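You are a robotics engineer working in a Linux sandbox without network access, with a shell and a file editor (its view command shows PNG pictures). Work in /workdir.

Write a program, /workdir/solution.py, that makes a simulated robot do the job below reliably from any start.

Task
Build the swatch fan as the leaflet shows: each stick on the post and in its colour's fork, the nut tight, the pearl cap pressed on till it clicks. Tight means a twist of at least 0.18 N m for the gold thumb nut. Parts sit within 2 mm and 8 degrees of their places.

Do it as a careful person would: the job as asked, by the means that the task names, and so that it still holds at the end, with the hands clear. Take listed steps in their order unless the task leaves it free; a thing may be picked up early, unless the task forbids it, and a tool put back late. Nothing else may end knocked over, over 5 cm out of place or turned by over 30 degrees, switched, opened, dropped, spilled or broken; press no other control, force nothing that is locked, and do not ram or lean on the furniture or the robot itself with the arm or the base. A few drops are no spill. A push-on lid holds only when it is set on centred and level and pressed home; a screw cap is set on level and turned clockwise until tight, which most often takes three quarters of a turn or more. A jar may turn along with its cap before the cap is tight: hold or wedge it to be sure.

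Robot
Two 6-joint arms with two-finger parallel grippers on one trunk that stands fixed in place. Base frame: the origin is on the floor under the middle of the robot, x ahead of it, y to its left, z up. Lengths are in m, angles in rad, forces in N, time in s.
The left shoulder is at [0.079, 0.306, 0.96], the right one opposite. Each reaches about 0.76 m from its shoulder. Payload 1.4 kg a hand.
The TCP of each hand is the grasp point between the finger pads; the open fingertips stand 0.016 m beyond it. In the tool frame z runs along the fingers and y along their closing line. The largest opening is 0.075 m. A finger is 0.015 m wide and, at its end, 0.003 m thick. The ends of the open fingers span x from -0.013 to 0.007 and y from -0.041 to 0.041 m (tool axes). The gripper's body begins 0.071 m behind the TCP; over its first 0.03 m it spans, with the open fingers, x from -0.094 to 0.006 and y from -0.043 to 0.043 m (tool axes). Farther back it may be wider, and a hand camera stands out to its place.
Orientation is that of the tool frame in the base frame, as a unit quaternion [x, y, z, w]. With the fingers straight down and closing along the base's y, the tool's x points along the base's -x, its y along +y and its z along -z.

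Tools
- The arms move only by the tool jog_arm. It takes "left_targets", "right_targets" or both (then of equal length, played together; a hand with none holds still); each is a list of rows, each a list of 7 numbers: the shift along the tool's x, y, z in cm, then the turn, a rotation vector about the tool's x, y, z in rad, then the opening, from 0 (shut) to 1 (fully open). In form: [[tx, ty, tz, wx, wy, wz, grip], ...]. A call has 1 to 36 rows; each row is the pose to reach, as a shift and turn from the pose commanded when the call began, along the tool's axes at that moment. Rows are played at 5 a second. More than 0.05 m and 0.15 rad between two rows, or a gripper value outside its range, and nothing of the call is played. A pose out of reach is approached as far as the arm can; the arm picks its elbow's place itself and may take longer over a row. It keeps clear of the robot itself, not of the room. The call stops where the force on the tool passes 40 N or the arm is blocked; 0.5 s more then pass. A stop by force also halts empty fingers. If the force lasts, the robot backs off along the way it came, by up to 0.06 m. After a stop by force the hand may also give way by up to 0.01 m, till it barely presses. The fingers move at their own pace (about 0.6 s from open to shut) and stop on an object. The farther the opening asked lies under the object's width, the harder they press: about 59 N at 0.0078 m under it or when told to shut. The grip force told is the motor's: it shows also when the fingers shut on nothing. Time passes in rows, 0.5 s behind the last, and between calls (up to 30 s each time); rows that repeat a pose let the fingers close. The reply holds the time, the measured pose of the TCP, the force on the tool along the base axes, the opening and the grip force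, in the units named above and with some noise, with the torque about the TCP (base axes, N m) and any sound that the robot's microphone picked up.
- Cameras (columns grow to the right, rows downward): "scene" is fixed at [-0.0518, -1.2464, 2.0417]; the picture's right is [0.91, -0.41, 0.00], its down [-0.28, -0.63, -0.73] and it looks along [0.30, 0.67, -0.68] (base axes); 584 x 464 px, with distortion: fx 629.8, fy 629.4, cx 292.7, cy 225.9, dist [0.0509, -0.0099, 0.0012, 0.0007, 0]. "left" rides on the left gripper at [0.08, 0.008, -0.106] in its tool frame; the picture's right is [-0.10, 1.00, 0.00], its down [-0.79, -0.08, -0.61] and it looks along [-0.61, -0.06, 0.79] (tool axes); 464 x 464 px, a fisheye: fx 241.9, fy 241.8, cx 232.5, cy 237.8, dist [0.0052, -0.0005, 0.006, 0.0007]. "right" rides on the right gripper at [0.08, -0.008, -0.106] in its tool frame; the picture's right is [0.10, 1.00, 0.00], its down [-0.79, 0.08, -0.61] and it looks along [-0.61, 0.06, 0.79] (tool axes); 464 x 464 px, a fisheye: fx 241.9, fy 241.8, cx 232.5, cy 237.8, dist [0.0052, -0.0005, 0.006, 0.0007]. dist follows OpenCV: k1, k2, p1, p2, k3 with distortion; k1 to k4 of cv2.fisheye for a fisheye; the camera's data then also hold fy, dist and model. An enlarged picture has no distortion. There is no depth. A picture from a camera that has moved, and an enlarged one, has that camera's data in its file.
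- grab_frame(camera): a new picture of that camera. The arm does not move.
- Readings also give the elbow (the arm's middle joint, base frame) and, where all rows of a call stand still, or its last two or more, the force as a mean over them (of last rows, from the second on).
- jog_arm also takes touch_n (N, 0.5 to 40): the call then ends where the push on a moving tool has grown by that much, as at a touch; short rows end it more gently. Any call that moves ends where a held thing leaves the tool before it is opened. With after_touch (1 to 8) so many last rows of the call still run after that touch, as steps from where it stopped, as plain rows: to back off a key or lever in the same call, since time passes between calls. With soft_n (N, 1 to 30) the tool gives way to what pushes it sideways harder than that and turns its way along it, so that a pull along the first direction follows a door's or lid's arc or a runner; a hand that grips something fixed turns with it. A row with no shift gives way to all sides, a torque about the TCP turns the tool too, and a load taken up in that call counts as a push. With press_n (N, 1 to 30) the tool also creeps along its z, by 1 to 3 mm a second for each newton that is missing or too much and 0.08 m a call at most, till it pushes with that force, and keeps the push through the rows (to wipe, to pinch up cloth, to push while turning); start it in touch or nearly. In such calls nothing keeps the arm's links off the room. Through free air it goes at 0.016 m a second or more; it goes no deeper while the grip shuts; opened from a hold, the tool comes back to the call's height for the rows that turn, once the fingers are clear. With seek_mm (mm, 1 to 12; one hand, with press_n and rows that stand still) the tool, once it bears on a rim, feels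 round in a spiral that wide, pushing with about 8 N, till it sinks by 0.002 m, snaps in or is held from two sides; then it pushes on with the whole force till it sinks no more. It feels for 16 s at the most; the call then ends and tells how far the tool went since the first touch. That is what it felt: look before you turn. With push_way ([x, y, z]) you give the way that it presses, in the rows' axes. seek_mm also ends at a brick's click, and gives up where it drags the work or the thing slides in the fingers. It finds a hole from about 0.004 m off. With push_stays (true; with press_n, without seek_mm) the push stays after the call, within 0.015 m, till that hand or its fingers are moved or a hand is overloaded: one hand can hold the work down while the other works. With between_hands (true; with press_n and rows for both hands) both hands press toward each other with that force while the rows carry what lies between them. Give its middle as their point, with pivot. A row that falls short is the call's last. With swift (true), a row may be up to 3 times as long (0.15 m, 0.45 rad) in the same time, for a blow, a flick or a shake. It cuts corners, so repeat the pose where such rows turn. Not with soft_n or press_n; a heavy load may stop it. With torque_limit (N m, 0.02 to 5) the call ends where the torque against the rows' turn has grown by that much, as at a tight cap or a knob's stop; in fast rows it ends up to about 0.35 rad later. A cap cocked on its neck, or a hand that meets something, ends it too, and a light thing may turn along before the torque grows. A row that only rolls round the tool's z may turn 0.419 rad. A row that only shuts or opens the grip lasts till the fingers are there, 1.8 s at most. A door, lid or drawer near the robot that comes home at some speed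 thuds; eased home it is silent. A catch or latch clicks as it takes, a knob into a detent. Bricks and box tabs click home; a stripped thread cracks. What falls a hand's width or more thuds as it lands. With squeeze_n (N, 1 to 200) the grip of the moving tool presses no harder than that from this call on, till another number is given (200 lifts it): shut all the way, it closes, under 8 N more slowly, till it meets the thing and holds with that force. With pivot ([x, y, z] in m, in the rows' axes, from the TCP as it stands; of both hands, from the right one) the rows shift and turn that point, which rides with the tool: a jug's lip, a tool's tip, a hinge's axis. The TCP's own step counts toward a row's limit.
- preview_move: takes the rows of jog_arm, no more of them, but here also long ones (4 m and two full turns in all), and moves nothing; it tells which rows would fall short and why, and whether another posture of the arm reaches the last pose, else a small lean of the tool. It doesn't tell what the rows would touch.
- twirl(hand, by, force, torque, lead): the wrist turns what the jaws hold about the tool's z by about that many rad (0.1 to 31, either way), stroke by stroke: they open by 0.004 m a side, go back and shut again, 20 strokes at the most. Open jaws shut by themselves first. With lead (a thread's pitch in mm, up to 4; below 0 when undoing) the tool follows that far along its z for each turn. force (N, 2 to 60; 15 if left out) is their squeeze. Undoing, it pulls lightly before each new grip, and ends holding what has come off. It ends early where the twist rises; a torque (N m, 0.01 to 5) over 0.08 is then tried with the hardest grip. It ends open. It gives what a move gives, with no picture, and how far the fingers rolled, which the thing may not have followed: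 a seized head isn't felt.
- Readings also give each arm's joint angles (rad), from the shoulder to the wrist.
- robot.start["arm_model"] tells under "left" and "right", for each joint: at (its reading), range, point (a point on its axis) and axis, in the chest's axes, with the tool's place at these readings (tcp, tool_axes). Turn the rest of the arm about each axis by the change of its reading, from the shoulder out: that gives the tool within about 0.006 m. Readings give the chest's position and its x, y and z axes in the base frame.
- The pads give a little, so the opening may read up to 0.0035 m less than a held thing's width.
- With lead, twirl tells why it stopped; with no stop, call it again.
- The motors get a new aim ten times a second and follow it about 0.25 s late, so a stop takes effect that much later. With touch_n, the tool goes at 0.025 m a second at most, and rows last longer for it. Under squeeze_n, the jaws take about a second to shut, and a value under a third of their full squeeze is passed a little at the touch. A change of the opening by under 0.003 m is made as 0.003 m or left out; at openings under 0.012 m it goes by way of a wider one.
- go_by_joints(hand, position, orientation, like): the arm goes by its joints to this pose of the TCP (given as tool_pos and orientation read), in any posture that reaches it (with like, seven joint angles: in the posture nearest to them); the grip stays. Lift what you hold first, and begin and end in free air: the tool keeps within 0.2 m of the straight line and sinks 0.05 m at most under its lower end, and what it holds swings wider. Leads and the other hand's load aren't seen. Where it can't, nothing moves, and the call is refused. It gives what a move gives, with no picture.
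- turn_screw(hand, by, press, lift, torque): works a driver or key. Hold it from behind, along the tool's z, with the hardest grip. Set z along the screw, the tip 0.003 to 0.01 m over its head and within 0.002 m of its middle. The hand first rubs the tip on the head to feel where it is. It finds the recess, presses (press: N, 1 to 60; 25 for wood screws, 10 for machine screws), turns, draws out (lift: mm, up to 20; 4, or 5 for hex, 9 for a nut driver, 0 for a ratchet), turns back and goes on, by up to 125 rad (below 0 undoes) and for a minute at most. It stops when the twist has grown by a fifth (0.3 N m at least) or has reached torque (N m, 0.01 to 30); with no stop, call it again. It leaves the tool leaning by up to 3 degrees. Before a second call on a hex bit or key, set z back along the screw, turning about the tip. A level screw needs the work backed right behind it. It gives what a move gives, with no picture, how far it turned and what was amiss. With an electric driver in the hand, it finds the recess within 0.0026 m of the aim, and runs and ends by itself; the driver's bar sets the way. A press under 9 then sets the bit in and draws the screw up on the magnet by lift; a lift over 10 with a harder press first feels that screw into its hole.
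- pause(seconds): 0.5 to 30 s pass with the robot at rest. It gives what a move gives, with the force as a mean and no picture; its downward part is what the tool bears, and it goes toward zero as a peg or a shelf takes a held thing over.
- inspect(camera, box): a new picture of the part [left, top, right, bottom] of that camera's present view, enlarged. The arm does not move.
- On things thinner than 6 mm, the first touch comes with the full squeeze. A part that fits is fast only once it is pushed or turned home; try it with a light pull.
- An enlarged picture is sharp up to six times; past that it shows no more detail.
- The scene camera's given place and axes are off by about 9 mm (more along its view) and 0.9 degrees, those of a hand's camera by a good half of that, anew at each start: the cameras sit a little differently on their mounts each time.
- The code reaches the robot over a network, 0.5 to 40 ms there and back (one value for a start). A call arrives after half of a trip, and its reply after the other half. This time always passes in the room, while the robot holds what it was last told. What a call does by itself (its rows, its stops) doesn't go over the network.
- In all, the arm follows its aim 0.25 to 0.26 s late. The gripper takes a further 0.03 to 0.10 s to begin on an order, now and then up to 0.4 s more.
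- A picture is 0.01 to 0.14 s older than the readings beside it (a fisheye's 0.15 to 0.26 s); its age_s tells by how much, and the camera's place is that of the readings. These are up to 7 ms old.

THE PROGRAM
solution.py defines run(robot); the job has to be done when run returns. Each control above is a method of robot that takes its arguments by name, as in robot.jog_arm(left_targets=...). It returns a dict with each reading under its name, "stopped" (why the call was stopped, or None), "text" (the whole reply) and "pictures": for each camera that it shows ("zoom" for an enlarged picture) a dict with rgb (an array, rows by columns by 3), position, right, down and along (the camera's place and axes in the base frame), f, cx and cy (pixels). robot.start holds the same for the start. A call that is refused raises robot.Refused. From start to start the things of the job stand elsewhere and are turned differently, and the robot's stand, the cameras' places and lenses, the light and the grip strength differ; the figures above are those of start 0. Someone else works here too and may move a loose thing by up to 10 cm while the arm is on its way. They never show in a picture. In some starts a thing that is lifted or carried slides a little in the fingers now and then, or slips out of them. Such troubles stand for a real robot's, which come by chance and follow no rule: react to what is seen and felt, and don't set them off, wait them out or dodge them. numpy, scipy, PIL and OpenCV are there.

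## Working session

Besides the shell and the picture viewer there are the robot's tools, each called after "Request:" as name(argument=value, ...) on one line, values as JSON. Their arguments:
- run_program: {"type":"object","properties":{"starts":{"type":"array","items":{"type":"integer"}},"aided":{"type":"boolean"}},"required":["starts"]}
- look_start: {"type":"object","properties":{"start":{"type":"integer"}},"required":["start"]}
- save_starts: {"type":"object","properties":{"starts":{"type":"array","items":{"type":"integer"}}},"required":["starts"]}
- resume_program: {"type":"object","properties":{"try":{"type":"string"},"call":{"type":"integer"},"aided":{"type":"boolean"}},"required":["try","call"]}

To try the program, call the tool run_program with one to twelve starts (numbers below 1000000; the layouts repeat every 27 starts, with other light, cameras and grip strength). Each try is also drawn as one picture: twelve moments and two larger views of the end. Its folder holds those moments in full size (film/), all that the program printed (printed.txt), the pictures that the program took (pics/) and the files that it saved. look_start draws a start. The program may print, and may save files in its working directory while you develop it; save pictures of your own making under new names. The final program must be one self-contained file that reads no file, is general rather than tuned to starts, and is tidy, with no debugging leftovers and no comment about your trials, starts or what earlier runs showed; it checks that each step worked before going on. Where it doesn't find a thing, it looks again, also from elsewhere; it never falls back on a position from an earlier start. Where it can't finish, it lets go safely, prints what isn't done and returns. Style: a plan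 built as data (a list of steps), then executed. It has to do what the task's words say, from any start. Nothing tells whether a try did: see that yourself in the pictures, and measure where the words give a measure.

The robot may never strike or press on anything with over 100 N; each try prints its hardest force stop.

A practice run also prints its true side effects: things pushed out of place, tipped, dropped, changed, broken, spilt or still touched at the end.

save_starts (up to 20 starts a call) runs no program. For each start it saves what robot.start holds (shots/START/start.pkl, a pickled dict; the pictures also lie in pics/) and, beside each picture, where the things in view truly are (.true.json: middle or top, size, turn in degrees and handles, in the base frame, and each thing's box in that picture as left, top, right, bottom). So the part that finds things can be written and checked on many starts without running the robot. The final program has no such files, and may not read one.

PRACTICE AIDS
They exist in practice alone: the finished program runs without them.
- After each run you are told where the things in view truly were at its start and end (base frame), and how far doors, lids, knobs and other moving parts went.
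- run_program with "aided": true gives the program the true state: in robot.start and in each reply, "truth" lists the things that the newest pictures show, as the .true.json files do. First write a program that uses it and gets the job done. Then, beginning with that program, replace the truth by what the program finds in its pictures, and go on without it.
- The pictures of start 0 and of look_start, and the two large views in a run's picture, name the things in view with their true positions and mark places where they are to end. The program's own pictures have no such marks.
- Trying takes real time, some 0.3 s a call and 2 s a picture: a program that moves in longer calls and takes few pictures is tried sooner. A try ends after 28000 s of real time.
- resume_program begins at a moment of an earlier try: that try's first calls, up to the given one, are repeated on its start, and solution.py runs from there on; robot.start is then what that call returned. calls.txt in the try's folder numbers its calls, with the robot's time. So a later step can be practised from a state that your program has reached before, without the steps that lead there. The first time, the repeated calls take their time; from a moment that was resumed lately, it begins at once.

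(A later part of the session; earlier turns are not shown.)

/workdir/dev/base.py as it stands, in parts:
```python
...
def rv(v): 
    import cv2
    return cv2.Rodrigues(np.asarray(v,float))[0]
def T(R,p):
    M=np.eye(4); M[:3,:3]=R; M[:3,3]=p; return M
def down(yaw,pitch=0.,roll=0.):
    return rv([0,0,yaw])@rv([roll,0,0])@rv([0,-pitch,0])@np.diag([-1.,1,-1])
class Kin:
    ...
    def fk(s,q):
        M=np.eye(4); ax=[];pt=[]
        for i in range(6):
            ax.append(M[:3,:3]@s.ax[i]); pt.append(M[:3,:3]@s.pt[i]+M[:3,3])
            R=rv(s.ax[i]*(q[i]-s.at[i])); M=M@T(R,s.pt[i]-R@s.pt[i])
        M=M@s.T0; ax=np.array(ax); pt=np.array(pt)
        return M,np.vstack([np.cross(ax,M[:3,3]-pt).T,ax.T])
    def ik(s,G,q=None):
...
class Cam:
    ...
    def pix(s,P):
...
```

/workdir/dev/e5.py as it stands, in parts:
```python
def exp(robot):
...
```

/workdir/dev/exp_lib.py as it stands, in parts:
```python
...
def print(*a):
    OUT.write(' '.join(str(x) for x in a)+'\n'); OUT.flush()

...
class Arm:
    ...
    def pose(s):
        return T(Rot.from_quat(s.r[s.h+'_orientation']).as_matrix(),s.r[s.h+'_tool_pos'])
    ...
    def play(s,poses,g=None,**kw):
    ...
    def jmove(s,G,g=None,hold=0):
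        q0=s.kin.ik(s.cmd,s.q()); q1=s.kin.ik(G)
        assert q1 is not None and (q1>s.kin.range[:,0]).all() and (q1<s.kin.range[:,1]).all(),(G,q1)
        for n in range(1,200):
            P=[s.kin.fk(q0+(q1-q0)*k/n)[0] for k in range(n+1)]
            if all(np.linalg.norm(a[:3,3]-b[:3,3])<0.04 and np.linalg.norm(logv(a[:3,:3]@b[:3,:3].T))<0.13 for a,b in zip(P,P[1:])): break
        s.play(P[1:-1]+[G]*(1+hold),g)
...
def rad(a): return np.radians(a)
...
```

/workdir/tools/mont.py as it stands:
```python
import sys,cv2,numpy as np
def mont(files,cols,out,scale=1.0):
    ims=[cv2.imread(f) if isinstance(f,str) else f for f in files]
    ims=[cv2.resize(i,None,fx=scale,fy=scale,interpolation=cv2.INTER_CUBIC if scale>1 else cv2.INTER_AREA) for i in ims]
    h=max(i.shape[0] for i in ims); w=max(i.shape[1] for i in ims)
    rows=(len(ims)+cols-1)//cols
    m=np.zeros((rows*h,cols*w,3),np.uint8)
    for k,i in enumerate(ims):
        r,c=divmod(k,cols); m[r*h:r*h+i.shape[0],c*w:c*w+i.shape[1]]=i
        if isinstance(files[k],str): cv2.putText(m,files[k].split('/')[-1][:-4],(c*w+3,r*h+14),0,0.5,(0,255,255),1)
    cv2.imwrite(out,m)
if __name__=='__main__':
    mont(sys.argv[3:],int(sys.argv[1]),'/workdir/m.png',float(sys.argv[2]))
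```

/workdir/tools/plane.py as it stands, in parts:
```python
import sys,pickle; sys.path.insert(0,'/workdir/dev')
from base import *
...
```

View /workdir/start0/pics/000_scene.png

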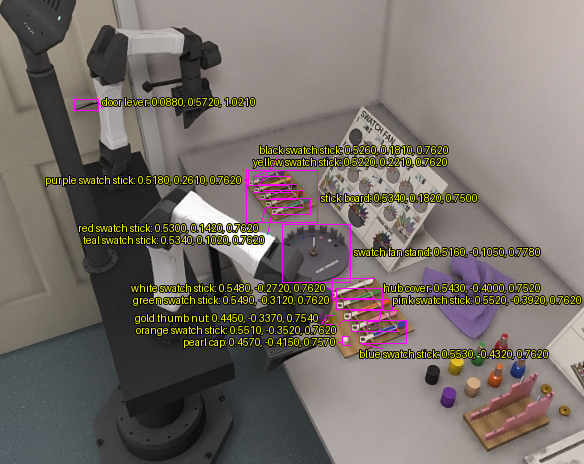

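```bash
cd /workdir && ls runs/008_start3 runs/009_start6 runs/009_start33 runs/010_start19 | head -150 | tr '\n' ' '; cat dev/e3.py dev/e4.py; python3 tools/mont.py 3 1 runs/008_start3/{sL,sR,t0,t1,t2,tf}.png
```

```text
runs/008_start3: c0.png c1.png calls.txt cf.png film film.png h0.png h1.png hf.png k0.png k1.png log.pkl n0.png n1.png nf.png pics printed.txt sL.png sL1.png sR.png sR1.png solution.py t0.png t1.png t2.png tf.png tz.png  runs/009_start33: calls.txt film film.png l_open.png l_text.png l_w15.png log.pkl lp00.png lp01.png lp02.png lp03.png lp04.png lp05.png lp06.png lp07.png lp08.png lp09.png lp10.png out.txt pics printed.txt r_open.png r_text.png r_w15.png rf00.png rf01.png rf02.png rf03.png rf04.png rf05.png rf06.png rf07.png rf08.png rf09.png rf10.png rf11.png rf12.png rf13.png rf14.png rf15.png rp00.png rp01.png rp02.png rp03.png rp04.png rp05.png rp06.png rp07.png rp08.png rp09.png rp10.png rp11.png rp12.png rp13.png rp14.png solution.py  runs/009_start6: calls.txt film film.png l_open.png l_text.png l_w15.png log.pkl lp00.png lp01.png lp02.png lp03.png lp04.png lp05.png lp06.png lp07.png lp08.png lp09.png lp10.png out.txt pics printed.txt r_open.png r_text.png r_w15.png rf00.png rf01.png rf02.png rf03.png rf04.png rf05.png rf06.png rf07.png rf08.png rf09.png rf10.png rf11.png rf12.png rf13.png rf14.png rf15.png rp00.png rp01.png rp02.png rp03.png rp04.png rp05.png rp06.png rp07.png rp08.png rp09.png rp10.png rp11.png rp12.png rp13.png rp14.png solution.py  runs/010_start19: calls.txt film film.png g0.png def exp(robot):
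    R=Arm(robot,'right'); L=Arm(robot,'left')
    L.jmove(T(down(rad(-10),rad(15)),[0.42,0.26,0.94]),g=1,hold=1)
    R.jmove(T(down(rad(10),rad(15)),[0.42,-0.22,0.94]),g=1,hold=1)
    L.pic('sL'); R.pic('sR')
    tr={}
    for e in LOG:
        if e[0]=='pic':
            for t in e[5]: tr[t['name']]=t
    tr.update(truth(robot))
    R.pic('sR1',[112,40,352,280]); L.pic('sL1',[112,40,352,280])
    for n,k in (('hub cover','h'),('gold thumb nut','n'),('pearl cap','c')):
        c=np.array(tr[n]['centre']); a=radial(R,c)
        for j,(da,back,dz) in enumerate(((0,0.0,0.06),(35,0.0,0.06))):
            G=None
            for d in (da,-da,da/2,0):
                G=pick_pose(R,c+[0,0,dz],a+rad(d),20*j)
                if G is not None: break
            R.jmove(G,hold=1); zoom(R,f'{k}{j}',c,50)
            if j==0: R.pic(f'{k}f')
    R.jmove(T(down(rad(10),rad(15)),[0.42,-0.22,0.94]),g=1,hold=1)
    c=np.array(tr['black swatch stick']['centre']); a=rad(tr['black swatch stick']['yaw']+90)
    L.jmove(pick_pose(L,c+[0,0,0.06],a),g=0.35,hold=1); L.pic('k0'); zoom(L,'k1',c,110)
    c=np.array(tr['swatch fan stand']['centre']); c[2]=0.748; a=radial(L,c)
    for j,(da,back,z) in enumerate(((0,0.0,0.87),(30,0.02,0.86),(-30,0.02,0.86))):
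        G=pick_pose(L,c-back*uvec(a)+[0,0,z-c[2]],a+rad(da))
        if G is None: continue
        L.jmove(G,hold=1); zoom(L,f't{j}',c,125)
        if j==0: L.pic('tf'); zoom(L,'tz',c+[0,0,0.03],50)
def exp(robot):
    R=Arm(robot,'right'); L=Arm(robot,'left')
    park={'left':T(down(rad(10)),[0.36,0.38,0.93]),'right':T(down(rad(-10)),[0.36,-0.38,0.93])}
    L.jmove(park['left'],hold=1); R.jmove(park['right'],hold=1)
    tr=truth(robot); c=np.array(tr['swatch fan stand']['centre']); c[2]=0.75
    rng=np.random.default_rng(1)
    for A in (R,L):
        h=A.h[0]; a=radial(A,c); n=0
        A.pic(h+'_open',[110,130,350,370])
        A.move(A.cmd,g=0.2,hold=1); A.pic(h+'_w15',[180,160,280,260])
        for da in (-100,-60,-20,20,60,100,40,-40,0):
            for pit,z,off in ((0,0.85,0.03),(15,0.88,0.0)):
                G=T(down(a+rad(da),rad(pit)),c+off*uvec(a+rad(da))+[0,0,z-0.75])
                if not reachable(A,G): continue
                A.jmove(G,hold=2); A.pic(f'{h}p{n:02d}'); n+=1
        ty=rad(tr['swatch fan stand']['yaw']-90); zoom(A,h+'_text',c+0.06*uvec(ty),70)
        G=T(down(a*0.3),c+0.05*uvec(a*.3)+[0,0,0.125])
        if not reachable(A,G): G=T(down(a*0.3,rad(10)),G[:3,3])
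        A.jmove(G,hold=2); A.pic(f'{h}f00')
        for k in range(1,16):
            G=G.copy(); G[2,3]-=0.0025; G[:2,3]+=rng.normal(size=2)*0.001
            A.move(G,step=0.0007 if k<8 else 0.01,hold=2); A.pic(f'{h}f{k:02d}')
        A.jmove(park[A.h],hold=1)
```

View /workdir/m.png

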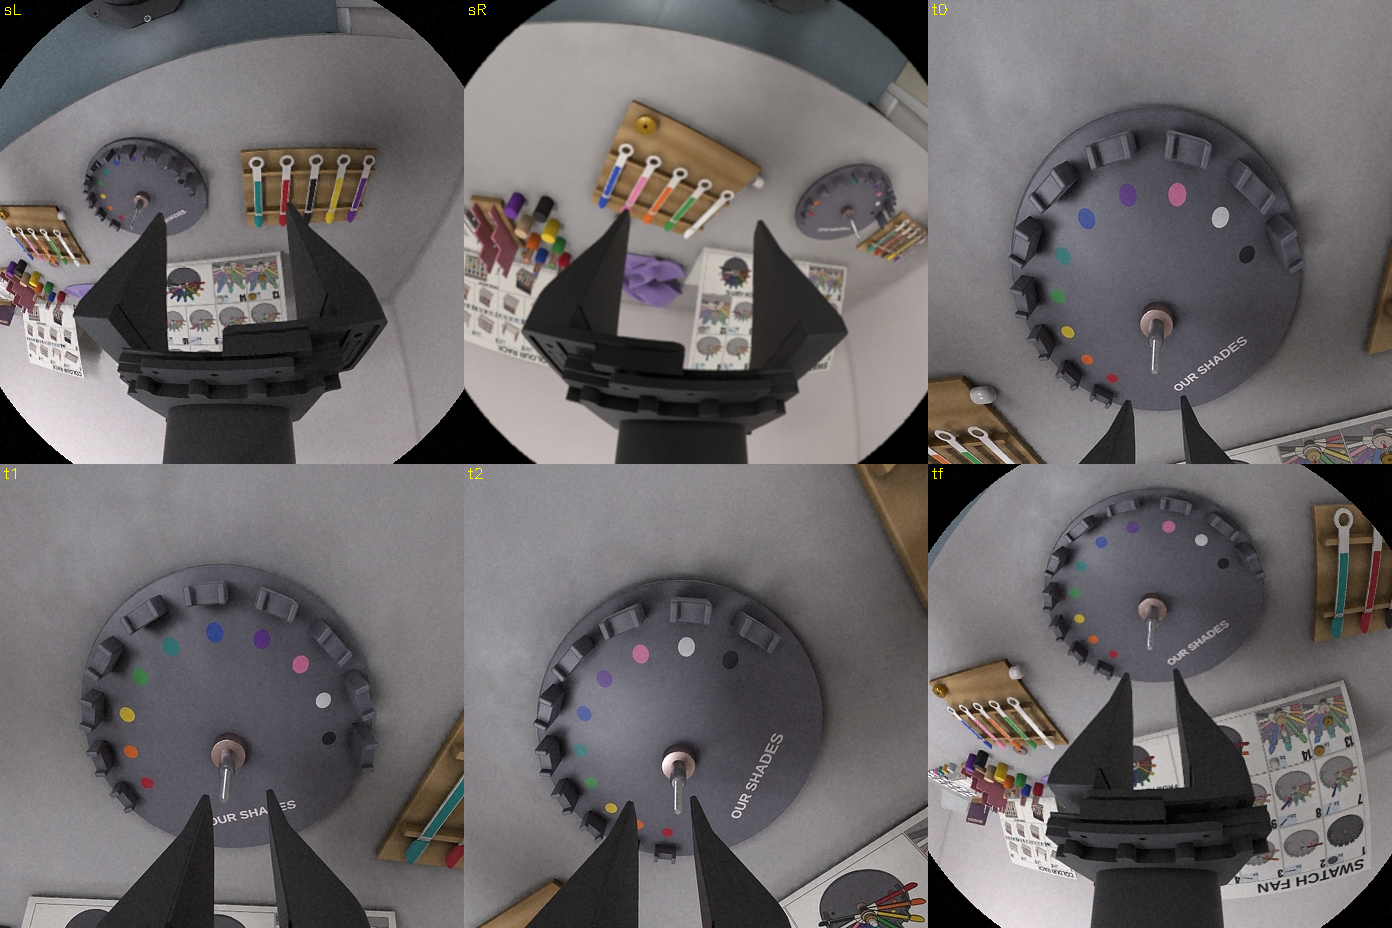

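```bash
cd /workdir && python3 - <<'E'
import json,pickle,numpy as np
t=json.load(open('shots/1/pics/000_scene.true.json'))
for x in (t if isinstance(t,list) else t['things']): print(x)
s=pickle.load(open('shots/1/start.pkl','rb'))
print(s.keys()); print(s['arm_model']['right']); print({k:v for k,v in s['pictures']['right'].items() if k!='rgb'})
E
sed -n 1,60p runs/009_start6/out.txt | cut -c1-170
```

```text
{'name': 'swatch fan stand', 'centre': [0.538, -0.029, 0.778], 'size': [0.204, 0.204, 0.076], 'yaw': -98.0, 'tilt': 0, 'foot_top_z': [0.74, 0.816], 'box': [282, 161, 363, 232]}
{'name': 'red swatch stick', 'centre': [0.534, 0.17, 0.762], 'size': [0.02, 0.134, 0.005], 'yaw': -88.0, 'tilt': 0, 'foot_top_z': [0.76, 0.765], 'box': [250, 134, 289, 164]}
{'name': 'orange swatch stick', 'centre': [0.571, -0.312, 0.762], 'size': [0.02, 0.134, 0.005], 'yaw': -111.0, 'tilt': 0, 'foot_top_z': [0.76, 0.765], 'box': [393, 249, 447, 273]}
{'name': 'yellow swatch stick', 'centre': [0.531, 0.25, 0.762], 'size': [0.02, 0.134, 0.005], 'yaw': -88.0, 'tilt': 0, 'foot_top_z': [0.76, 0.765], 'box': [230, 119, 268, 147]}
{'name': 'green swatch stick', 'centre': [0.585, -0.275, 0.762], 'size': [0.02, 0.134, 0.005], 'yaw': -111.0, 'tilt': 0, 'foot_top_z': [0.76, 0.765], 'box': [385, 235, 438, 258]}
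{'name': 'teal swatch stick', 'centre': [0.536, 0.13, 0.762], 'size': [0.02, 0.134, 0.005], 'yaw': -88.0, 'tilt': 0, 'foot_top_z': [0.76, 0.765], 'box': [261, 142, 299, 173]}
{'name': 'blue swatch stick', 'centre': [0.543, -0.387, 0.762], 'size': [0.02, 0.134, 0.005], 'yaw': -111.0, 'tilt': 0, 'foot_top_z': [0.76, 0.765], 'box': [411, 279, 467, 305]}
{'name': 'purple swatch stick', 'centre': [0.529, 0.29, 0.762], 'size': [0.02, 0.134, 0.005], 'yaw': -88.0, 'tilt': 0, 'foot_top_z': [0.76, 0.765], 'box': [220, 112, 259, 139]}
{'name': 'pink swatch stick', 'centre': [0.557, -0.349, 0.762], 'size': [0.02, 0.134, 0.005], 'yaw': -111.0, 'tilt': 0, 'foot_top_z': [0.76, 0.765], 'box': [402, 264, 457, 289]}
{'name': 'white swatch stick', 'centre': [0.599, -0.237, 0.762], 'size': [0.02, 0.134, 0.005], 'yaw': -111.0, 'tilt': 0, 'foot_top_z': [0.76, 0.765], 'box': [376, 221, 429, 244]}
{'name': 'black swatch stick', 'centre': [0.533, 0.21, 0.762], 'size': [0.02, 0.134, 0.005], 'yaw': -88.0, 'tilt': 0, 'foot_top_z': [0.76, 0.765], 'box': [240, 127, 278, 155]}
{'name': 'hub cover', 'centre': [0.62, -0.193, 0.744], 'size': [0.032, 0.032, 0.008], 'yaw': 75.0, 'tilt': 0, 'foot_top_z': [0.74, 0.748], 'box': [386, 213, 400, 225]}
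{'name': 'gold thumb nut', 'centre': [0.48, -0.264, 0.754], 'size': [0.026, 0.026, 0.013], 'yaw': 14.0, 'tilt': 0, 'foot_top_z': [0.748, 0.761], 'box': [371, 265, 383, 278]}
{'name': 'pearl cap', 'centre': [0.438, -0.352, 0.757], 'size': [0.017, 0.017, 0.018], 'yaw': 173.0, 'tilt': 0, 'foot_top_z': [0.748, 0.766], 'box': [390, 307, 398, 317]}
{'name': 'stick board', 'centre': [0.541, 0.21, 0.75], 'size': [0.2, 0.15, 0.02], 'yaw': -88.0, 'tilt': 0, 'foot_top_z': [0.74, 0.76], 'box': [218, 110, 308, 180]}
{'name': 'black powder jar', 'centre': [0.596, -0.54, 0.761], 'size': [0.03, 0.03, 0.042], 'yaw': -90.0, 'tilt': 0, 'foot_top_z': [0.74, 0.782], 'box': [520, 317, 529, 332]}
dict_keys(['stopped', 'text', 'time', 'left_tool_pos', 'left_orientation', 'left_ft_force', 'left_wrist_torque', 'left_gripper_width', 'left_finger_force', 'left_joint angles', 'left_elbow', 'right_tool_pos', 'right_orientation', 'right_ft_force', 'right_wrist_torque', 'right_gripper_width', 'right_finger_force', 'right_joint angles', 'right_elbow', 'chest position', 'chest axes', 'pictures', 'arm_model'])
{'at': [-0.77196, 0.06702, 0.0, 1.71426, 1.36014, 1.57882, -0.77388], 'range': [[-2.58309, 3.01942], [-1.53589, 2.05949], [0.0, 0.0], [0.03491, 3.05433], [-1.53589, 1.53589], [0.03491, 3.10669], [-2.05949, 2.05949]], 'point': [[0.06, -0.3, -0.0409], [0.0743, -0.3139, 0.0], [0.0743, -0.3139, 0.0], [0.087, -0.3263, 0.2634], [0.2677, -0.5021, 0.2709], [0.296, -0.5297, 0.1969], [0.2675, -0.5024, 0.1616]], 'axis': [[0.0, 0.0, 1.0], [0.6975, 0.7166, 0.0], [0.0, 0.0, 0.0], [0.6975, 0.7166, 0.0], [0.6975, 0.7166, 0.0], [-0.7166, 0.6975, -0.0002], [-0.0054, -0.0058, -1.0]], 'slides': [False, False, False, False, False, False, False], 'tcp': [0.2228, -0.5032, 0.0308], 'tool_axes': [[-1.0, -0.0019, 0.0055], [-0.0019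, 1.0, -0.0058], [-0.0054, -0.0058, -1.0]]}
{'position': array([ 0.1447, -0.51  ,  1.0973]), 'right': array([-0.1012,  0.9948, -0.005 ]), 'down': array([0.7907, 0.0834, 0.6065]), 'along': array([ 0.6038,  0.0575, -0.795 ]), 'f': 241.9, 'cx': 232.5, 'cy': 237.8, 'fy': 241.8, 'dist': array([ 0.0052, -0.0005,  0.006 ,  0.0007]), 'model': 'fisheye', 'age_s': 0.259}
left t 1.4 p [0.3573 0.3815 0.9302] err [-2.7  1.5  0.2] [ 0.08  0.35 -0.36] F [-1.5, 0.0, -1.1] w 0.0751 0.0  
right t 3.3 p [ 0.3602 -0.3808  0.9326] err [ 0.2 -0.8  2.6] [-0.13 -0.22  0.37] F [0.0, 0.1, 0.2] w 0.0751 0.0  
right t 4.7 p [ 0.3594 -0.3805  0.9308] err [-0.6 -0.5  0.8] [-0.01 -0.11  0.13] F [-0.4, 0.6, 0.9] w 0.0146 0.1  
right t 7.8 p [ 0.4256 -0.0453  0.8521] err [-0.8  0.   2.1] [0.06 0.1  0.47] F [-0.8, -0.1, 0.0] w 0.0146 0.1  
right t 9.4 p [ 0.4122 -0.0178  0.8812] err [0.2 1.2 1.2] [ 0.31 -0.28  0.1 ] F [-0.1, -0.5, 0.4] w 0.0146 0.0  
right t 11.6 p [ 0.4397 -0.0291  0.852 ] err [-0.2  0.8  2. ] [-0.06 -0.34  0.2 ] F [0.1, 0.1, 0.5] w 0.0146 0.0  
right t 13.2 p [ 0.4108 -0.0199  0.877 ] err [-1.2 -0.9 -3. ] [-0.21  0.66  0.08] F [0.9, 0.7, -0.4] w 0.0146 0.1  
right t 15.4 p [ 0.4118 -0.0204  0.8772] err [-0.2 -1.4 -2.8] [-0.66 -0.12 -0.24] F [0.6, 0.2, 0.0] w 0.0146 0.0  
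right t 17.6 p [ 0.4122 -0.0195  0.8784] err [ 0.2 -0.5 -1.6] [-0.53 -0.18 -0.1 ] F [-0.3, 0.0, -0.2] w 0.0146 0.2  
right t 19.9 p [0.4082 0.0121 0.8518] err [0.7 1.4 1.8] [ 0.41 -0.05 -0.33] F [-0.3, 0.0, 0.4] w 0.0146 0.1  
right t 21.5 p [ 0.4107 -0.0186  0.8772] err [-1.3  0.4 -2.8] [-0.43  0.2   0.18] F [1.1, 0.3, 0.5] w 0.0146 0.2  
right t 23.7 p [0.3901 0.002  0.8525] err [0.6 1.2 2.5] [ 0.54 -0.2  -0.44] F [-0.4, -0.4, -0.5] w 0.0146 0.0  
right t 25.3 p [ 0.4124 -0.0183  0.8813] err [0.4 0.7 1.3] [ 0.04 -0.52  0.02] F [-0.3, -0.6, -0.5] w 0.0146 0.0  
right t 28.1 p [0.4184 0.0113 0.8525] err [0.5 0.9 2.5] [ 0.77 -0.4   0.2 ] F [2.2, 1.3, 0.4] w 0.0146 0.0  
right t 29.7 p [ 0.4111 -0.0185  0.8767] err [-0.9  0.5 -3.3] [-0.45  0.22  0.13] F [1.6, 0.6, -0.8] w 0.0146 0.0  
right t 33.1 p [ 0.4409 -0.0179  0.8515] err [-1.1  1.8  1.5] [ 0.57 -0.24  0.37] F [-0.1, 0.0, 0.3] w 0.0146 0.0  
right t 34.7 p [ 0.4118 -0.0185  0.8781] err [-0.2  0.5 -1.9] [-0.09  0.52  0.35] F [0.7, 0.1, 0.1] w 0.0146 0.1  
right t 37.0 p [ 0.4115 -0.0201  0.8772] err [-0.5 -1.1 -2.8] [-0.76  0.14 -0.3 ] F [0.8, -0.5, 0.5] w 0.0146 0.0  
right t 38.8 p [ 0.4595 -0.0065  0.8771] err [-1.5  2.5  2.1] [ 0.22 -0.25  0.66] F [-1.6, -0.6, -0.1] w 0.0146 0.0  
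right t 40.6 p [ 0.4599 -0.0062  0.876 ] err [-1.4  1.9  3.5] [ 0.22 -0.25  0.66] F [-0.7, -0.2, 0.4] w 0.0146 0.0  
right t 42.6 p [ 0.4598 -0.0078  0.8727] err [-1.9  1.6  2.7] [ 0.1  -0.02  0.52] F [0.2, 0.1, 0.5] w 0.0146 0.1  
right t 44.4 p [ 0.4604 -0.0075  0.8703] err [-2.2  1.5  2.8] [ 0.1  -0.02  0.52] F [-0.1, -0.8, 0.1] w 0.0146 0.0  
right t 46.2 p [ 0.4607 -0.0069  0.8692] err [-1.3  1.5  4.2] [ 0.21 -0.01  0.53] F [0.0, 0.3, 0.6] w 0.0146 0.0  
right t 48.0 p [ 0.46   -0.007   0.8654] err [-2.4  1.1  2.9] [0.08 0.09 0.53] F [-0.8, 0.1, 0.0] w 0.0146 0.1  
right t 49.8 p [ 0.461  -0.0065  0.8646] err [-1.4  1.1  4.6] [ 0.1  -0.02  0.52] F [-0.7, 0.6, 0.3] w 0.0146 0.1  
right t 51.6 p [ 0.4599 -0.0069  0.8581] err [-1.8  0.8  0.6] [-0.04  0.19  0.52] F [-1.0, -0.7, -0.6] w 0.0146 0.0  
right t 52.8 p [ 0.4595 -0.0065  0.8563] err [-1.7  0.6  1.3] [-0.04  0.19  0.52] F [0.6, 1.3, 0.5] w 0.0146 0.0  
right t 54.0 p [ 0.46   -0.0064  0.8545] err [-1.2  1.   2. ] [0.08 0.09 0.53] F [0.7, 0.1, -0.1] w 0.0146 0.0  
right t 55.2 p [ 0.4584 -0.0076  0.8485] err [-2.1  0.1 -1.5] [-0.18  0.41  0.51] F [1.4, 1.1, -0.2] w 0.0146 0.1  
right t 56.4 p [ 0.4577 -0.0077  0.8457] err [-2.8  0.3 -1.8] [-0.31  0.51  0.61] F [0.8, 0.6, 0.9] w 0.0146 0.0  
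right t 57.6 p [ 0.4587 -0.0076  0.8464] err [-3.1 -0.6  1.4] [-0.18  0.41  0.51] F [-0.3, -0.4, 0.0] w 0.0146 0.0  
right t 58.8 p [ 0.4571 -0.0085  0.8385] err [-1.9  0.3 -4. ] [-0.31  0.62  0.5 ] F [1.2, 0.7, -0.2] w 0.0146 0.1  
right t 59.9 p [ 0.457  -0.009   0.8376] err [-1.9  0.3 -2.4] [-0.3   0.51  0.5 ] F [0.3, -0.3, -0.5] w 0.0146 0.1  
right t 61.1 p [ 0.4571 -0.0087  0.8357] err [-2.   0.4 -1.8] [-0.29  0.4   0.5 ] F [0.3, 0.2, -0.2] w 0.0146 0.1  
right t 64.3 p [ 0.3632 -0.382   0.9289] err [ 3.2 -2.  -1.1] [-0.49 -0.3   0.02] F [0.6, -0.7, 1.0] w 0.0146 0.0  
left t 65.7 p [0.3589 0.3806 0.9304] err [-1.1  0.6  0.4] [-0.01  0.11  0.1 ] F [-0.4, 0.0, -0.3] w 0.015 0.1  
left t 71.0 p [ 0.388  -0.0373  0.8524] err [-0.3  0.1  2.4] [-0.33 -0.11  0.1 ] F [-0.4, 1.0, -0.2] w 0.015 0.1  
left t 72.6 p [ 0.4129 -0.0198  0.8822] err [ 0.9 -0.8  2.2] [-0.34 -0.66  0.06] F [0.0, 1.1, -0.3] w 0.015 0.1  
left t 74.8 p [ 0.4103 -0.0193  0.8773] err [-1.7 -0.3 -2.7] [ 0.03  0.66 -0.19] F [0.1, 0.0, -0.3] w 0.015 0.0  
left t 77.1 p [ 0.4109 -0.0194  0.8778] err [-1.1 -0.4 -2.2] [-0.12  0.57 -0.17] F [-0.8, -0.8, -0.8] w 0.015 0.0  
left t 79.3 p [ 0.4109 -0.0192  0.8786] err [-1.1 -0.2 -1.4] [-0.01  0.36 -0.16] F [0.2, 0.6, 0.0] w 0.015 0.1  
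left t 81.5 p [ 0.4121 -0.0203  0.8822] err [ 0.1 -1.3  2.2] [-0.67 -0.1  -0.27] F [-0.8, 0.3, 0.0] w 0.015 0.1  
left t 83.7 p [0.4309 0.0041 0.8548] err [ 2.9 -2.3  4.8] [-0.31 -1.09 -0.33] F [0.2, -0.1, -0.7] w 0.015 0.0  
left t 85.3 p [ 0.413  -0.0194  0.8816] err [ 1.  -0.4  1.6] [-0.49 -0.1   0.02] F [-1.5, 1.9, 0.2] w 0.015 0.1  
left t 88.2 p [ 0.4119 -0.0181  0.8769] err [-0.1  0.9 -3.1] [0.61 0.04 0.18] F [0.3, -1.4, -0.1] w 0.015 0.0  
left t 91.4 p [ 0.4123 -0.0187  0.8794] err [ 0.3  0.3 -0.6] [ 0.27 -0.16  0.14] F [-0.5, 0.6, 0.1] w 0.015 0.1  
left t 93.7 p [ 0.4104 -0.0189  0.8779] err [-1.6  0.1 -2.1] [ 0.06  0.66 -0.44] F [-0.5, -0.1, -0.7] w 0.015 0.0  
```

```bash
cd /workdir && python3 tools/mont.py 3 1 runs/008_start3/{k0,k1,tz}.png runs/009_start6/{r_open,r_w15,r_text}.png runs/009_start6/{rp00,rp08,rf15}.png
```

```text
(no output)
```

View /workdir/m.png

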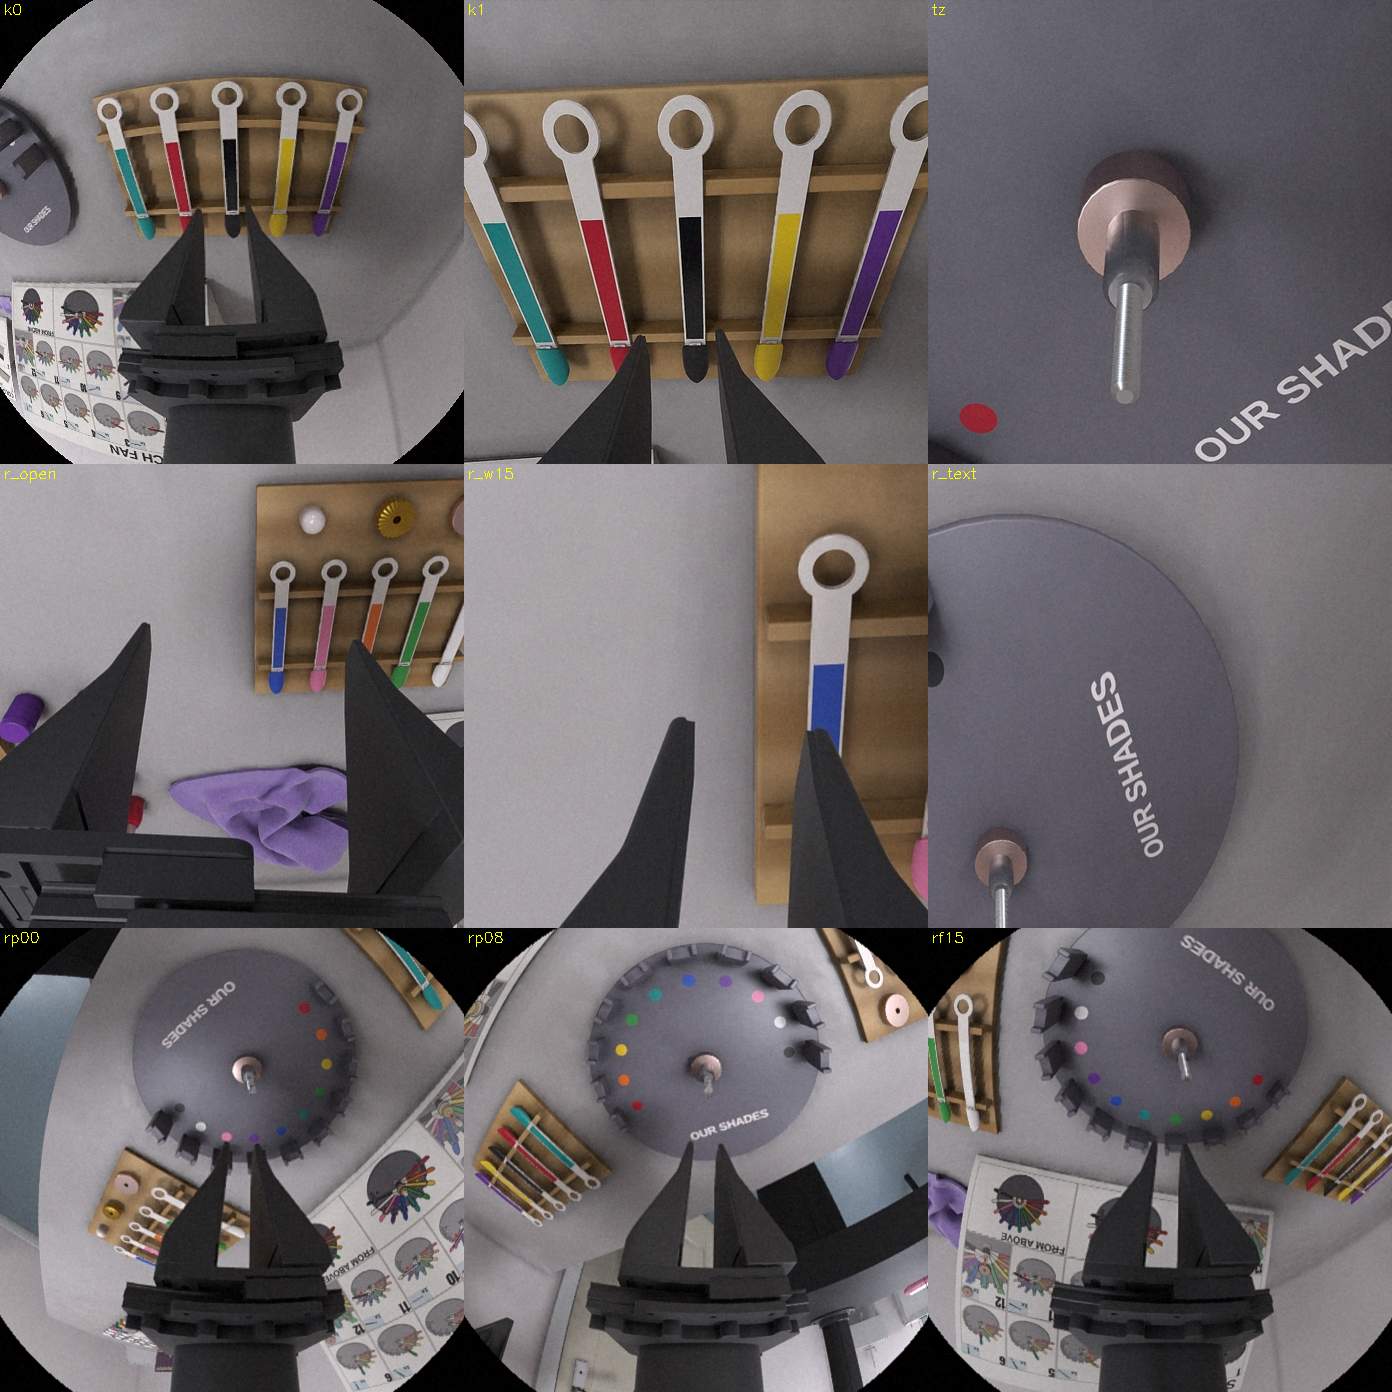

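```bash
cd /workdir && cat > dev/v0.py <<'E'
import sys; sys.path.insert(0,'/workdir/dev')
from base import *
import pickle
from scipy import ndimage as ndi
np.set_printoptions(precision=3,suppress=True,linewidth=200)
def logv(R): return Rot.from_matrix(R).as_rotvec()
inv=np.linalg.inv
def app(M,P): return np.asarray(P)@M[:3,:3].T+M[:3,3]
def ex(v): return T(rv(v[3:]),v[:3])
def lg(M): return np.r_[M[:3,3],logv(M[:3,:3])]
def samp(img,uv):
    sh=uv.shape[:-1]; u=uv.reshape(-1,2).astype(np.float32); n=len(u); w=1000; u=np.vstack([u,np.zeros((-n%w,2),np.float32)]).reshape(-1,w,2)
    o=cv2.remap(img,u[...,0],u[...,1],cv2.INTER_LINEAR,borderMode=cv2.BORDER_REPLICATE)
    return o.reshape(-1,*img.shape[2:])[:n].reshape(*sh,*img.shape[2:])
COL=np.array([[175,30,45],[225,105,40],[215,180,35],[55,145,65],[40,140,135],[45,80,175],[105,45,150],[215,110,155],[215,212,215],[30,30,34]],float)
PLATE=np.array([92,90,104.]); TABLE=np.array([160,155,158.])
ANG=np.radians(189-22*np.arange(10))
def circle(c,r,n,con):
    a=np.arange(n)*2*np.pi/n; N=np.c_[np.cos(a),np.sin(a),0*a]
    return np.c_[np.array(c)+r*N,N,np.c_[-N[:,1],N[:,0],0*a],np.tile(con,(n,1))]
def dots(z=.010): return np.vstack([circle([.072*np.cos(a),.072*np.sin(a),z],.005,16,c-PLATE) for a,c in zip(ANG,COL)])
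def edges(cam,img,E,M,r):
    P=app(M,E[:,:3]); uv=cam.pix(P); t=cam.pix(P+1e-4*E[:,6:9]@M[:3,:3].T)-uv; t/=np.linalg.norm(t,axis=1)[:,None]
    n=np.c_[t[:,1],-t[:,0]]; n*=np.sign(((cam.pix(P+1e-4*E[:,3:6]@M[:3,:3].T)-uv)*n).sum(1))[:,None]
    s=np.arange(-r-1.5,r+1.51,.5)
    pr=samp(img,uv[:,None,None]+s[None,:,None,None]*n[:,None,None]+np.array([-.7,0,.7])[None,None,:,None]*t[:,None,None]).mean(2)
    c=E[:,9:12]; cn=np.linalg.norm(c,axis=1)
    g=-ndi.gaussian_filter1d((pr*(c/cn[:,None])[:,None]).sum(2),1.2,axis=1,order=1,mode='nearest')*2
    pk=(g[:,1:-1]>=g[:,:-2])&(g[:,1:-1]>g[:,2:])
    sc=np.where(pk,g[:,1:-1],0)*np.exp(-.5*(s[1:-1]/r)**2); k=sc.argmax(1)+1; i=np.arange(len(k))
    a,b,c_=g[i,k-1],g[i,k],g[i,k+1]; d=s[k]+.25*(a-c_)/np.minimum(a-2*b+c_,-1e-6)
    ok=(sc.max(1)>np.maximum(2.5,.08*cn))&(uv>3).all(1)&(uv<460).all(1)
    return uv+np.clip(d,-r-2,r+2)[:,None]*n,n,ok*np.minimum(b/20,1)
def fit(cam,E,M,rs=(5,3,2,1.5,1.5)):
    img=cam.rgb.astype(np.float32)
    for r in rs:
        q,n,w=edges(cam,img,E,M,r)
        for it in range(5):
            f=lambda M:((cam.pix(app(M,E[:,:3]))-q)*n).sum(1)
            e=f(M); J=np.stack([(f(M@ex(d*1e-5))-e)/1e-5 for d in np.eye(6)],1)
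            W=w/(1+(e/(.3*r))**2)**2
            M=M@ex(-np.linalg.solve(J.T@(J*W[:,None])+np.diag([1e3]*3+[10]*3),J.T@(W*e)))
    return M,np.sqrt((W*e*e).sum()/W.sum()),W.sum(),W,e
def coarse(cam,M,span=.03):
    img=cv2.GaussianBlur(cam.rgb.astype(np.float32),(0,0),1.5)
    P=np.c_[.072*np.cos(ANG),.072*np.sin(ANG),0*ANG+.01]; C=COL-PLATE
    Q=P.copy(); Q[:,:2]*=.8
    for sp,st in ((1,1),(.25,.25)):
        g=np.stack(np.meshgrid(np.arange(-span,span+1e-6,.004)*sp,np.arange(-span,span+1e-6,.004)*sp,np.arange(-.02,.021,.008)*sp,np.arange(-.15,.151,.05)*sp),-1).reshape(-1,4)
        def pts(P):
            c,s=np.cos(g[:,3:]),np.sin(g[:,3:])
            return cam.pix(app(M,np.stack([c*P[:,0]-s*P[:,1],s*P[:,0]+c*P[:,1],0*c+P[:,2]],-1)+g[:,None,:3]))
        d=samp(img,pts(P))-samp(img,pts(Q))
        sc=np.minimum(np.linalg.norm(d-C,axis=2)/np.linalg.norm(C,axis=1),1).sum(1); b=g[sc.argmin()]
        M=M@T(rv([0,0,b[3]]),b[:3])
    return M
def rd(r,h): return T(Rot.from_quat(r[h+'_orientation']).as_matrix(),r[h+'_tool_pos'])
E
cat > dev/a1.py <<'E'
from v0 import *
out={}
for s in (6,33,25,52):
    L=pickle.load(open(f'/workdir/runs/009_start{s}/log.pkl','rb')); rows=[]; tr=None; cmd=None
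    for e in L:
        if e[0]=='pic' and e[5]:
            for t in e[5]:
                if t['name']=='swatch fan stand': tr=t
    S=T(rv([0,0,np.radians(tr['yaw'])]),tr['centre'][:2]+[.74])
    for e in L:
        if e[0]=='jog': cmd=e[2]
        if e[0]=='pic' and e[2][1] in 'pf':
            cam=Cam(e[3]); M=coarse(cam,inv(cam.pose)@S); M,rms,n,_,_=fit(cam,dots(),M)
            C=S@inv(M); D=C@inv(cam.pose)
            rows.append(dict(h=e[1],name=e[2],M=M,read=cam.pose,r=e[4],cmd=cmd,rms=rms,n=n,S=S,pic=e[3]))
            if s==6: print(s,e[2],'%.2f %3d'%(rms,n),np.round((C[:3,3]-cam.pose[:3,3])*1000,1),np.round(np.degrees(logv(D[:3,:3])),2))
    out[s]=rows; print(s,len(rows),np.median([r['rms'] for r in rows]),min(r['n'] for r in rows))
pickle.dump(out,open('/tmp/a1.pkl','wb'))
E
cd dev && time python3 a1.py
```

```text
6 rp00 0.16  97 [-6.6 -7.9 -0.9] [1.22 0.11 0.63]
6 rp01 0.18  97 [-6.1 -6.9 -2.8] [0.84 0.69 0.5 ]
6 rp02 0.17 104 [ -4.1 -10.2  -3.1] [ 1.16 -0.1   0.69]
6 rp03 0.20  97 [ -4.3 -10.3  -4.9] [0.52 0.23 0.87]
6 rp04 0.19 100 [  1.2 -11.   -5.3] [0.64 0.12 1.02]
6 rp05 0.18 102 [ 6.4 -8.5 -6.1] [0.99 0.35 1.1 ]
6 rp06 0.16 108 [ 9.6 -5.2 -8.9] [1.17 1.28 0.42]
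6 rp07 0.17 106 [ 7.9 -2.2 -7.3] [1.33 0.92 0.93]
6 rp08 0.17 109 [ 6.   0.3 -9.1] [0.61 1.14 0.38]
6 rp09 0.17 104 [ 6.3  3.  -7.6] [1.26 1.17 0.59]
6 rp10 0.17 108 [ 9.1 -7.7 -8.5] [1.2  1.22 0.53]
6 rp11 0.19  98 [ 6.6 -4.1 -5.8] [0.89 0.29 0.83]
6 rp12 0.19  96 [ -1.1 -10.7  -3.8] [1.3  0.13 0.7 ]
6 rp13 0.19 100 [ -0.8 -11.4  -4.3] [0.66 0.42 0.89]
6 rp14 0.19 101 [  3.7 -10.5  -5.7] [0.88 0.21 1.16]
6 rf00 0.18 102 [  0.7 -11.5  -4.7] [1.12 0.3  1.12]
6 rf01 0.16 112 [ -0.2 -11.   -4.8] [1.   0.13 1.1 ]
6 rf02 0.17 109 [  0.2 -11.1  -4.3] [0.98 0.29 1.11]
6 rf03 0.17 105 [  0.8 -10.9  -4.1] [1.02 0.38 1.07]
6 rf04 0.18 106 [ -0.3 -11.8  -4.9] [1.21 0.07 1.13]
6 rf05 0.17 108 [  0.1 -11.1  -4.7] [0.98 0.18 1.04]
6 rf06 0.17 109 [  0.5 -11.8  -4.7] [1.12 0.2  1.06]
6 rf07 0.18 103 [  0.6 -11.3  -4.5] [0.98 0.22 1.01]
6 rf08 0.18 106 [  1.  -11.9  -4.7] [1.04 0.31 0.96]
6 rf09 0.18 104 [  0.6 -12.1  -5. ] [1.03 0.2  1.  ]
6 rf10 0.18 107 [  0.9 -11.8  -4.7] [1.05 0.33 1.  ]
6 rf11 0.18 104 [  1.3 -11.9  -4.7] [1.01 0.36 0.95]
6 rf12 0.17 110 [  0.9 -11.7  -4.7] [1.03 0.35 1.02]
6 rf13 0.16 110 [  0.5 -12.   -4.9] [1.03 0.24 1.04]
6 rf14 0.17 108 [  0.9 -12.   -4.9] [1.09 0.32 1.05]
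6 rf15 0.18 101 [  1.  -12.1  -4.8] [1.09 0.32 1.02]
6 lp00 0.15 103 [3.3 3.7 3.3] [ 3.89 -0.49 -0.04]
6 lp01 0.16  91 [2.6 3.  2.9] [ 4.05  0.04 -0.33]
6 lp02 0.16  96 [1.3 3.6 5. ] [4.15 0.16 0.15]
6 lp03 0.16 101 [1.  2.6 4. ] [4.05 0.11 0.4 ]
6 lp04 0.17 102 [1.6 0.7 1.1] [ 4.44 -0.07  0.62]
6 lp05 0.18 103 [ 2.6  2.  -3.8] [ 4.38 -0.07  0.16]
6 lp06 0.17 107 [ 2.2  0.1 -7.5] [ 4.52  0.35 -0.15]
6 lp07 0.17 107 [ 4.   3.9 -6.5] [ 4.12 -0.21 -0.05]
6 lp08 0.19  99 [ 2.5  2.1 -1.8] [ 4.38 -0.1   0.39]
6 lp09 0.17  95 [0.6 3.7 4.9] [4.06 0.   0.35]
6 lp10 0.18 101 [0.9 1.  3.6] [ 4.38 -0.    0.57]
6 42 0.17342796008720973 91.64856576637976
33 42 0.17855656478428422 79.67385802730776
25 11 0.17753531899639433 90.4439402097214
52 11 0.17165684641936188 87.40059924932136
real	0m9.343s
user	0m7.775s
sys	0m2.015s
```

```bash
cd /workdir/dev && cat > a2.py <<'E'
from v0 import *
from scipy.optimize import least_squares
D=pickle.load(open('/tmp/a1.pkl','rb'))
for s in D:
  for h in ('right','left'):
    rows=[r for r in D[s] if r['h']==h]
    if len(rows)<8: continue
    st=pickle.load(open('/workdir/shots/6/start.pkl','rb'))
    K=Kin(st,h); X=inv(rd(rows[0]['r'],h))@rows[0]['read']
    qs=[K.ik(rd(r['r'],h),np.array(r['r'][h+'_joint angles'])[K.k]) for r in rows]
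    qc=[K.ik(r['cmd'],q) for r,q in zip(rows,qs)]
    def grav(q):
        M,J=K.fk(q); c=M[:3,3]-0.1*M[:3,2]; J=J[:3]+np.cross(J[3:].T,c-M[:3,3]).T
        return -J[2]
    for mode in ('mount','off','off+grav','off+grav+bl'):
        def res(p,full=False):
            o=[]
            for r,q,c in zip(rows,qs,qc):
                dq=p[:6]*('off' in mode)+p[12:18]*grav(q)*('grav' in mode)+p[18:24]*np.clip((c-q)/.01,-1,1)*('bl' in mode)
                C=K.fk(q+dq)[0]@X@ex(p[6:12]); S=r['S']@ex(p[24:30])
                e=lg(inv(S)@C@r['M']); o.append(np.r_[e[:3]/.0005,e[3:]/.003])
            o=np.array(o)
            if full: return o*np.r_[[.5]*3,[np.degrees(.003)]*3]
            return np.r_[o.ravel(),p[:6]/.04,p[6:9]/.004,p[9:12]/.008,p[12:18]/.1,p[18:24]/.01,p[24:30]/[.0005,.0005,.001,.001,.001,.007]]
        p=least_squares(res,np.zeros(30),x_scale=.01).x; e=res(p,True)
        print(s,h,mode,'rms',np.round(np.sqrt((e**2).mean(0)),2))
        if mode in('off','off+grav+bl'): print('    off',np.round(np.degrees(p[:6]),1),'mount',np.round(p[6:9]*1e3,1),np.round(np.degrees(p[9:12]),2),'grav',np.round(p[12:18],2),'bl',np.round(np.degrees(p[18:24]),2),'S',np.round(p[24:27]*1e3,1))
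E
time python3 a2.py
```

```text
6 right mount rms [0.88 0.57 1.21 0.26 0.24 0.2 ]
6 right off rms [0.58 0.54 0.67 0.16 0.16 0.13]
    off [-0.6 -0.2  0.7 -0.4 -1.3 -1.4] mount [-4.6 -4.   1.4] [-0.39  0.11  0.19] grav [-0. -0.  0. -0.  0. -0.] bl [-0.  0.  0. -0.  0. -0.] S [-0.9  0.7 -0. ]
6 right off+grav rms [0.55 0.53 0.6  0.16 0.16 0.13]
6 right off+grav+bl rms [0.35 0.35 0.59 0.16 0.14 0.08]
    off [-0.7 -0.6  2.3 -0.5 -1.3 -1.8] mount [-4.4 -3.5  1.2] [-0.35  0.19  0.22] grav [ 0.    0.01 -0.1   0.09  0.04 -0.01] bl [-0.51 -0.02 -0.03 -0.02 -0.15 -0.12] S [-0.5  0.5  0.5]
6 left mount rms [1.8  1.33 1.3  0.81 1.7  0.29]
6 left off rms [0.82 0.75 0.73 0.16 0.19 0.1 ]
    off [ 0.   1.7 -2.2  3.2  3.  -0. ] mount [-1.4 -0.3 -0.6] [-0.08 -0.02  0.04] grav [-0. -0.  0. -0.  0.  0.] bl [-0.  0.  0. -0. -0. -0.] S [-0.5 -1.  -1.2]
6 left off+grav rms [0.69 0.55 0.57 0.11 0.15 0.1 ]
6 left off+grav+bl rms [0.57 0.53 0.46 0.1  0.15 0.09]
    off [ 0.1  4.2 -1.   3.7  3.1  0.1] mount [-1.2 -0.7 -0.4] [-0.16  0.05  0.07] grav [ 0.   -0.09 -0.13 -0.01  0.01  0.  ] bl [-0.42 -0.   -0.15 -0.22 -0.13 -0.08] S [-0.3 -0.6 -1. ]
33 right mount rms [0.79 0.72 1.21 0.3  0.28 0.24]
33 right off rms [0.5  0.61 0.73 0.28 0.22 0.18]
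    off [-0.6 -0.3  0.9 -0.5 -1.1 -1.3] mount [ 2.8 -1.1  1.5] [ 0.08  0.1  -0.09] grav [-0.  0. -0. -0.  0.  0.] bl [ 0.  0. -0.  0. -0. -0.] S [-1.   0.7  0.5]
33 right off+grav rms [0.48 0.51 0.68 0.29 0.21 0.18]
33 right off+grav+bl rms [0.39 0.44 0.69 0.28 0.2  0.16]
    off [-0.6 -1.1  1.  -0.2 -1.2 -1.5] mount [ 2.9 -2.3  2.6] [ 0.17  0.13 -0.08] grav [-0.    0.03 -0.02  0.13  0.06  0.  ] bl [-0.24 -0.03 -0.04 -0.11  0.   -0.09] S [-0.9  0.7  0.7]
33 left mount rms [1.8  1.34 1.23 0.8  1.72 0.27]
33 left off rms [0.8  0.7  0.84 0.12 0.18 0.12]
    off [ 0.   1.7 -2.5  3.4  3.  -0.5] mount [0.5 3.1 6.3] [0.18 0.15 0.14] grav [-0.  0. -0.  0. -0. -0.] bl [ 0.  0.  0. -0.  0.  0.] S [-0.5 -1.  -1.3]
33 left off+grav rms [0.72 0.49 0.72 0.1  0.16 0.12]
33 left off+grav+bl rms [0.62 0.48 0.52 0.12 0.15 0.11]
    off [ 0.1  3.6 -1.5  4.5  3.1 -0.5] mount [0.6 0.3 8.4] [0.2  0.18 0.15] grav [ 0.   -0.06 -0.16 -0.09  0.06 -0.  ] bl [ 0.19  0.05  0.22  0.09 -0.02 -0.12] S [-0.3 -0.7 -1. ]
25 right mount rms [1.71 1.27 0.71 1.4  0.62 0.14]
25 right off rms [0.81 0.78 0.62 0.17 0.18 0.14]
    off [-1.3  1.7 -1.4  2.9  0.3 -1.2] mount [ 3.3 -1.9 -2.8] [ 0.18  0.15 -0.06] grav [-0.  0. -0. -0.  0. -0.] bl [ 0. -0.  0.  0.  0. -0.] S [ 0.  -1.2 -1.1]
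25 right off+grav rms [0.72 0.5  0.37 0.18 0.17 0.14]
25 right off+grav+bl rms [0.71 0.49 0.28 0.19 0.18 0.14]
    off [-1.3  3.4 -0.5  3.3  0.3 -1.1] mount [ 3.2 -2.  -2.8] [ 0.19  0.15 -0.05] grav [ 0.   -0.05 -0.11 -0.08  0.05 -0.  ] bl [-0.24 -0.03  0.04  0.02  0.05  0.01] S [-0.1 -0.7 -0.9]
52 right mount rms [1.63 1.27 0.69 1.48 0.63 0.1 ]
52 right off rms [0.73 0.75 0.61 0.16 0.14 0.11]
    off [-1.3  1.9 -1.7  3.1  0.3 -1.7] mount [-6.6 -6.  -5.7] [-0.4   0.13  0.26] grav [-0. -0. -0.  0.  0. -0.] bl [-0. -0.  0.  0.  0.  0.] S [ 0.1 -1.3 -1.3]
52 right off+grav rms [0.65 0.57 0.32 0.19 0.15 0.11]
52 right off+grav+bl rms [0.67 0.5  0.25 0.18 0.12 0.11]
    off [-1.3  4.  -0.5  3.3  0.4 -1.7] mount [-6.7 -4.9 -6.7] [-0.46  0.14  0.27] grav [ 0.   -0.06 -0.12 -0.07  0.02 -0.  ] bl [-0.33 -0.02  0.05  0.03 -0.11  0.02] S [-0.  -0.7 -0.9]
real	0m51.746s
user	0m51.600s
sys	0m0.236s
```

```bash
cd /workdir && cat > dev/e6.py <<'E'
def exp(robot):
    R=Arm(robot,'right'); R.jmove(T(down(rad(10)),[0.46,-0.2,0.86]),hold=1,g=.2)
    q0=R.kin.ik(R.cmd,R.q()); rec=[]
    def go(qs,tag):
        R.play([R.kin.fk(q)[0] for q in qs]); rec.append((tag,qs[-1]-q0,R.q()-q0,R.pose(),R.cmd))
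    sg=np.array([.5,1,-1,1,1,1])
    for a in list(range(0,40,2))+list(range(40,-40,-2))+list(range(-40,1,2)):
        go([q0+sg*a*1e-3],'ramp')
    rng=np.random.default_rng(0)
    for amp,n in ((.03,12),(.02,12),(.012,8),(.02,24)):
        for t in range(6):
            d=rng.normal(size=6)*.02; go([q0+d],'kick')
            go([q0+sg*amp*(1-k/n)*(-1)**k for k in range(n+1)],f'dither{amp}_{n}')
    for amp,n in ((.02,16),(.012,16)):
        for t in range(6):
            d=rng.normal(size=6)*.02; go([q0+d],'kick')
            go([q0+sg*amp*(1-k/n)*np.sin(k*np.pi/2) for k in range(n+1)],f'slow{amp}_{n}')
    pickle.dump(rec,open('rec.pkl','wb'))
E
cat dev/base.py dev/exp_lib.py dev/e6.py > solution.py
```

```text
(no output)
```

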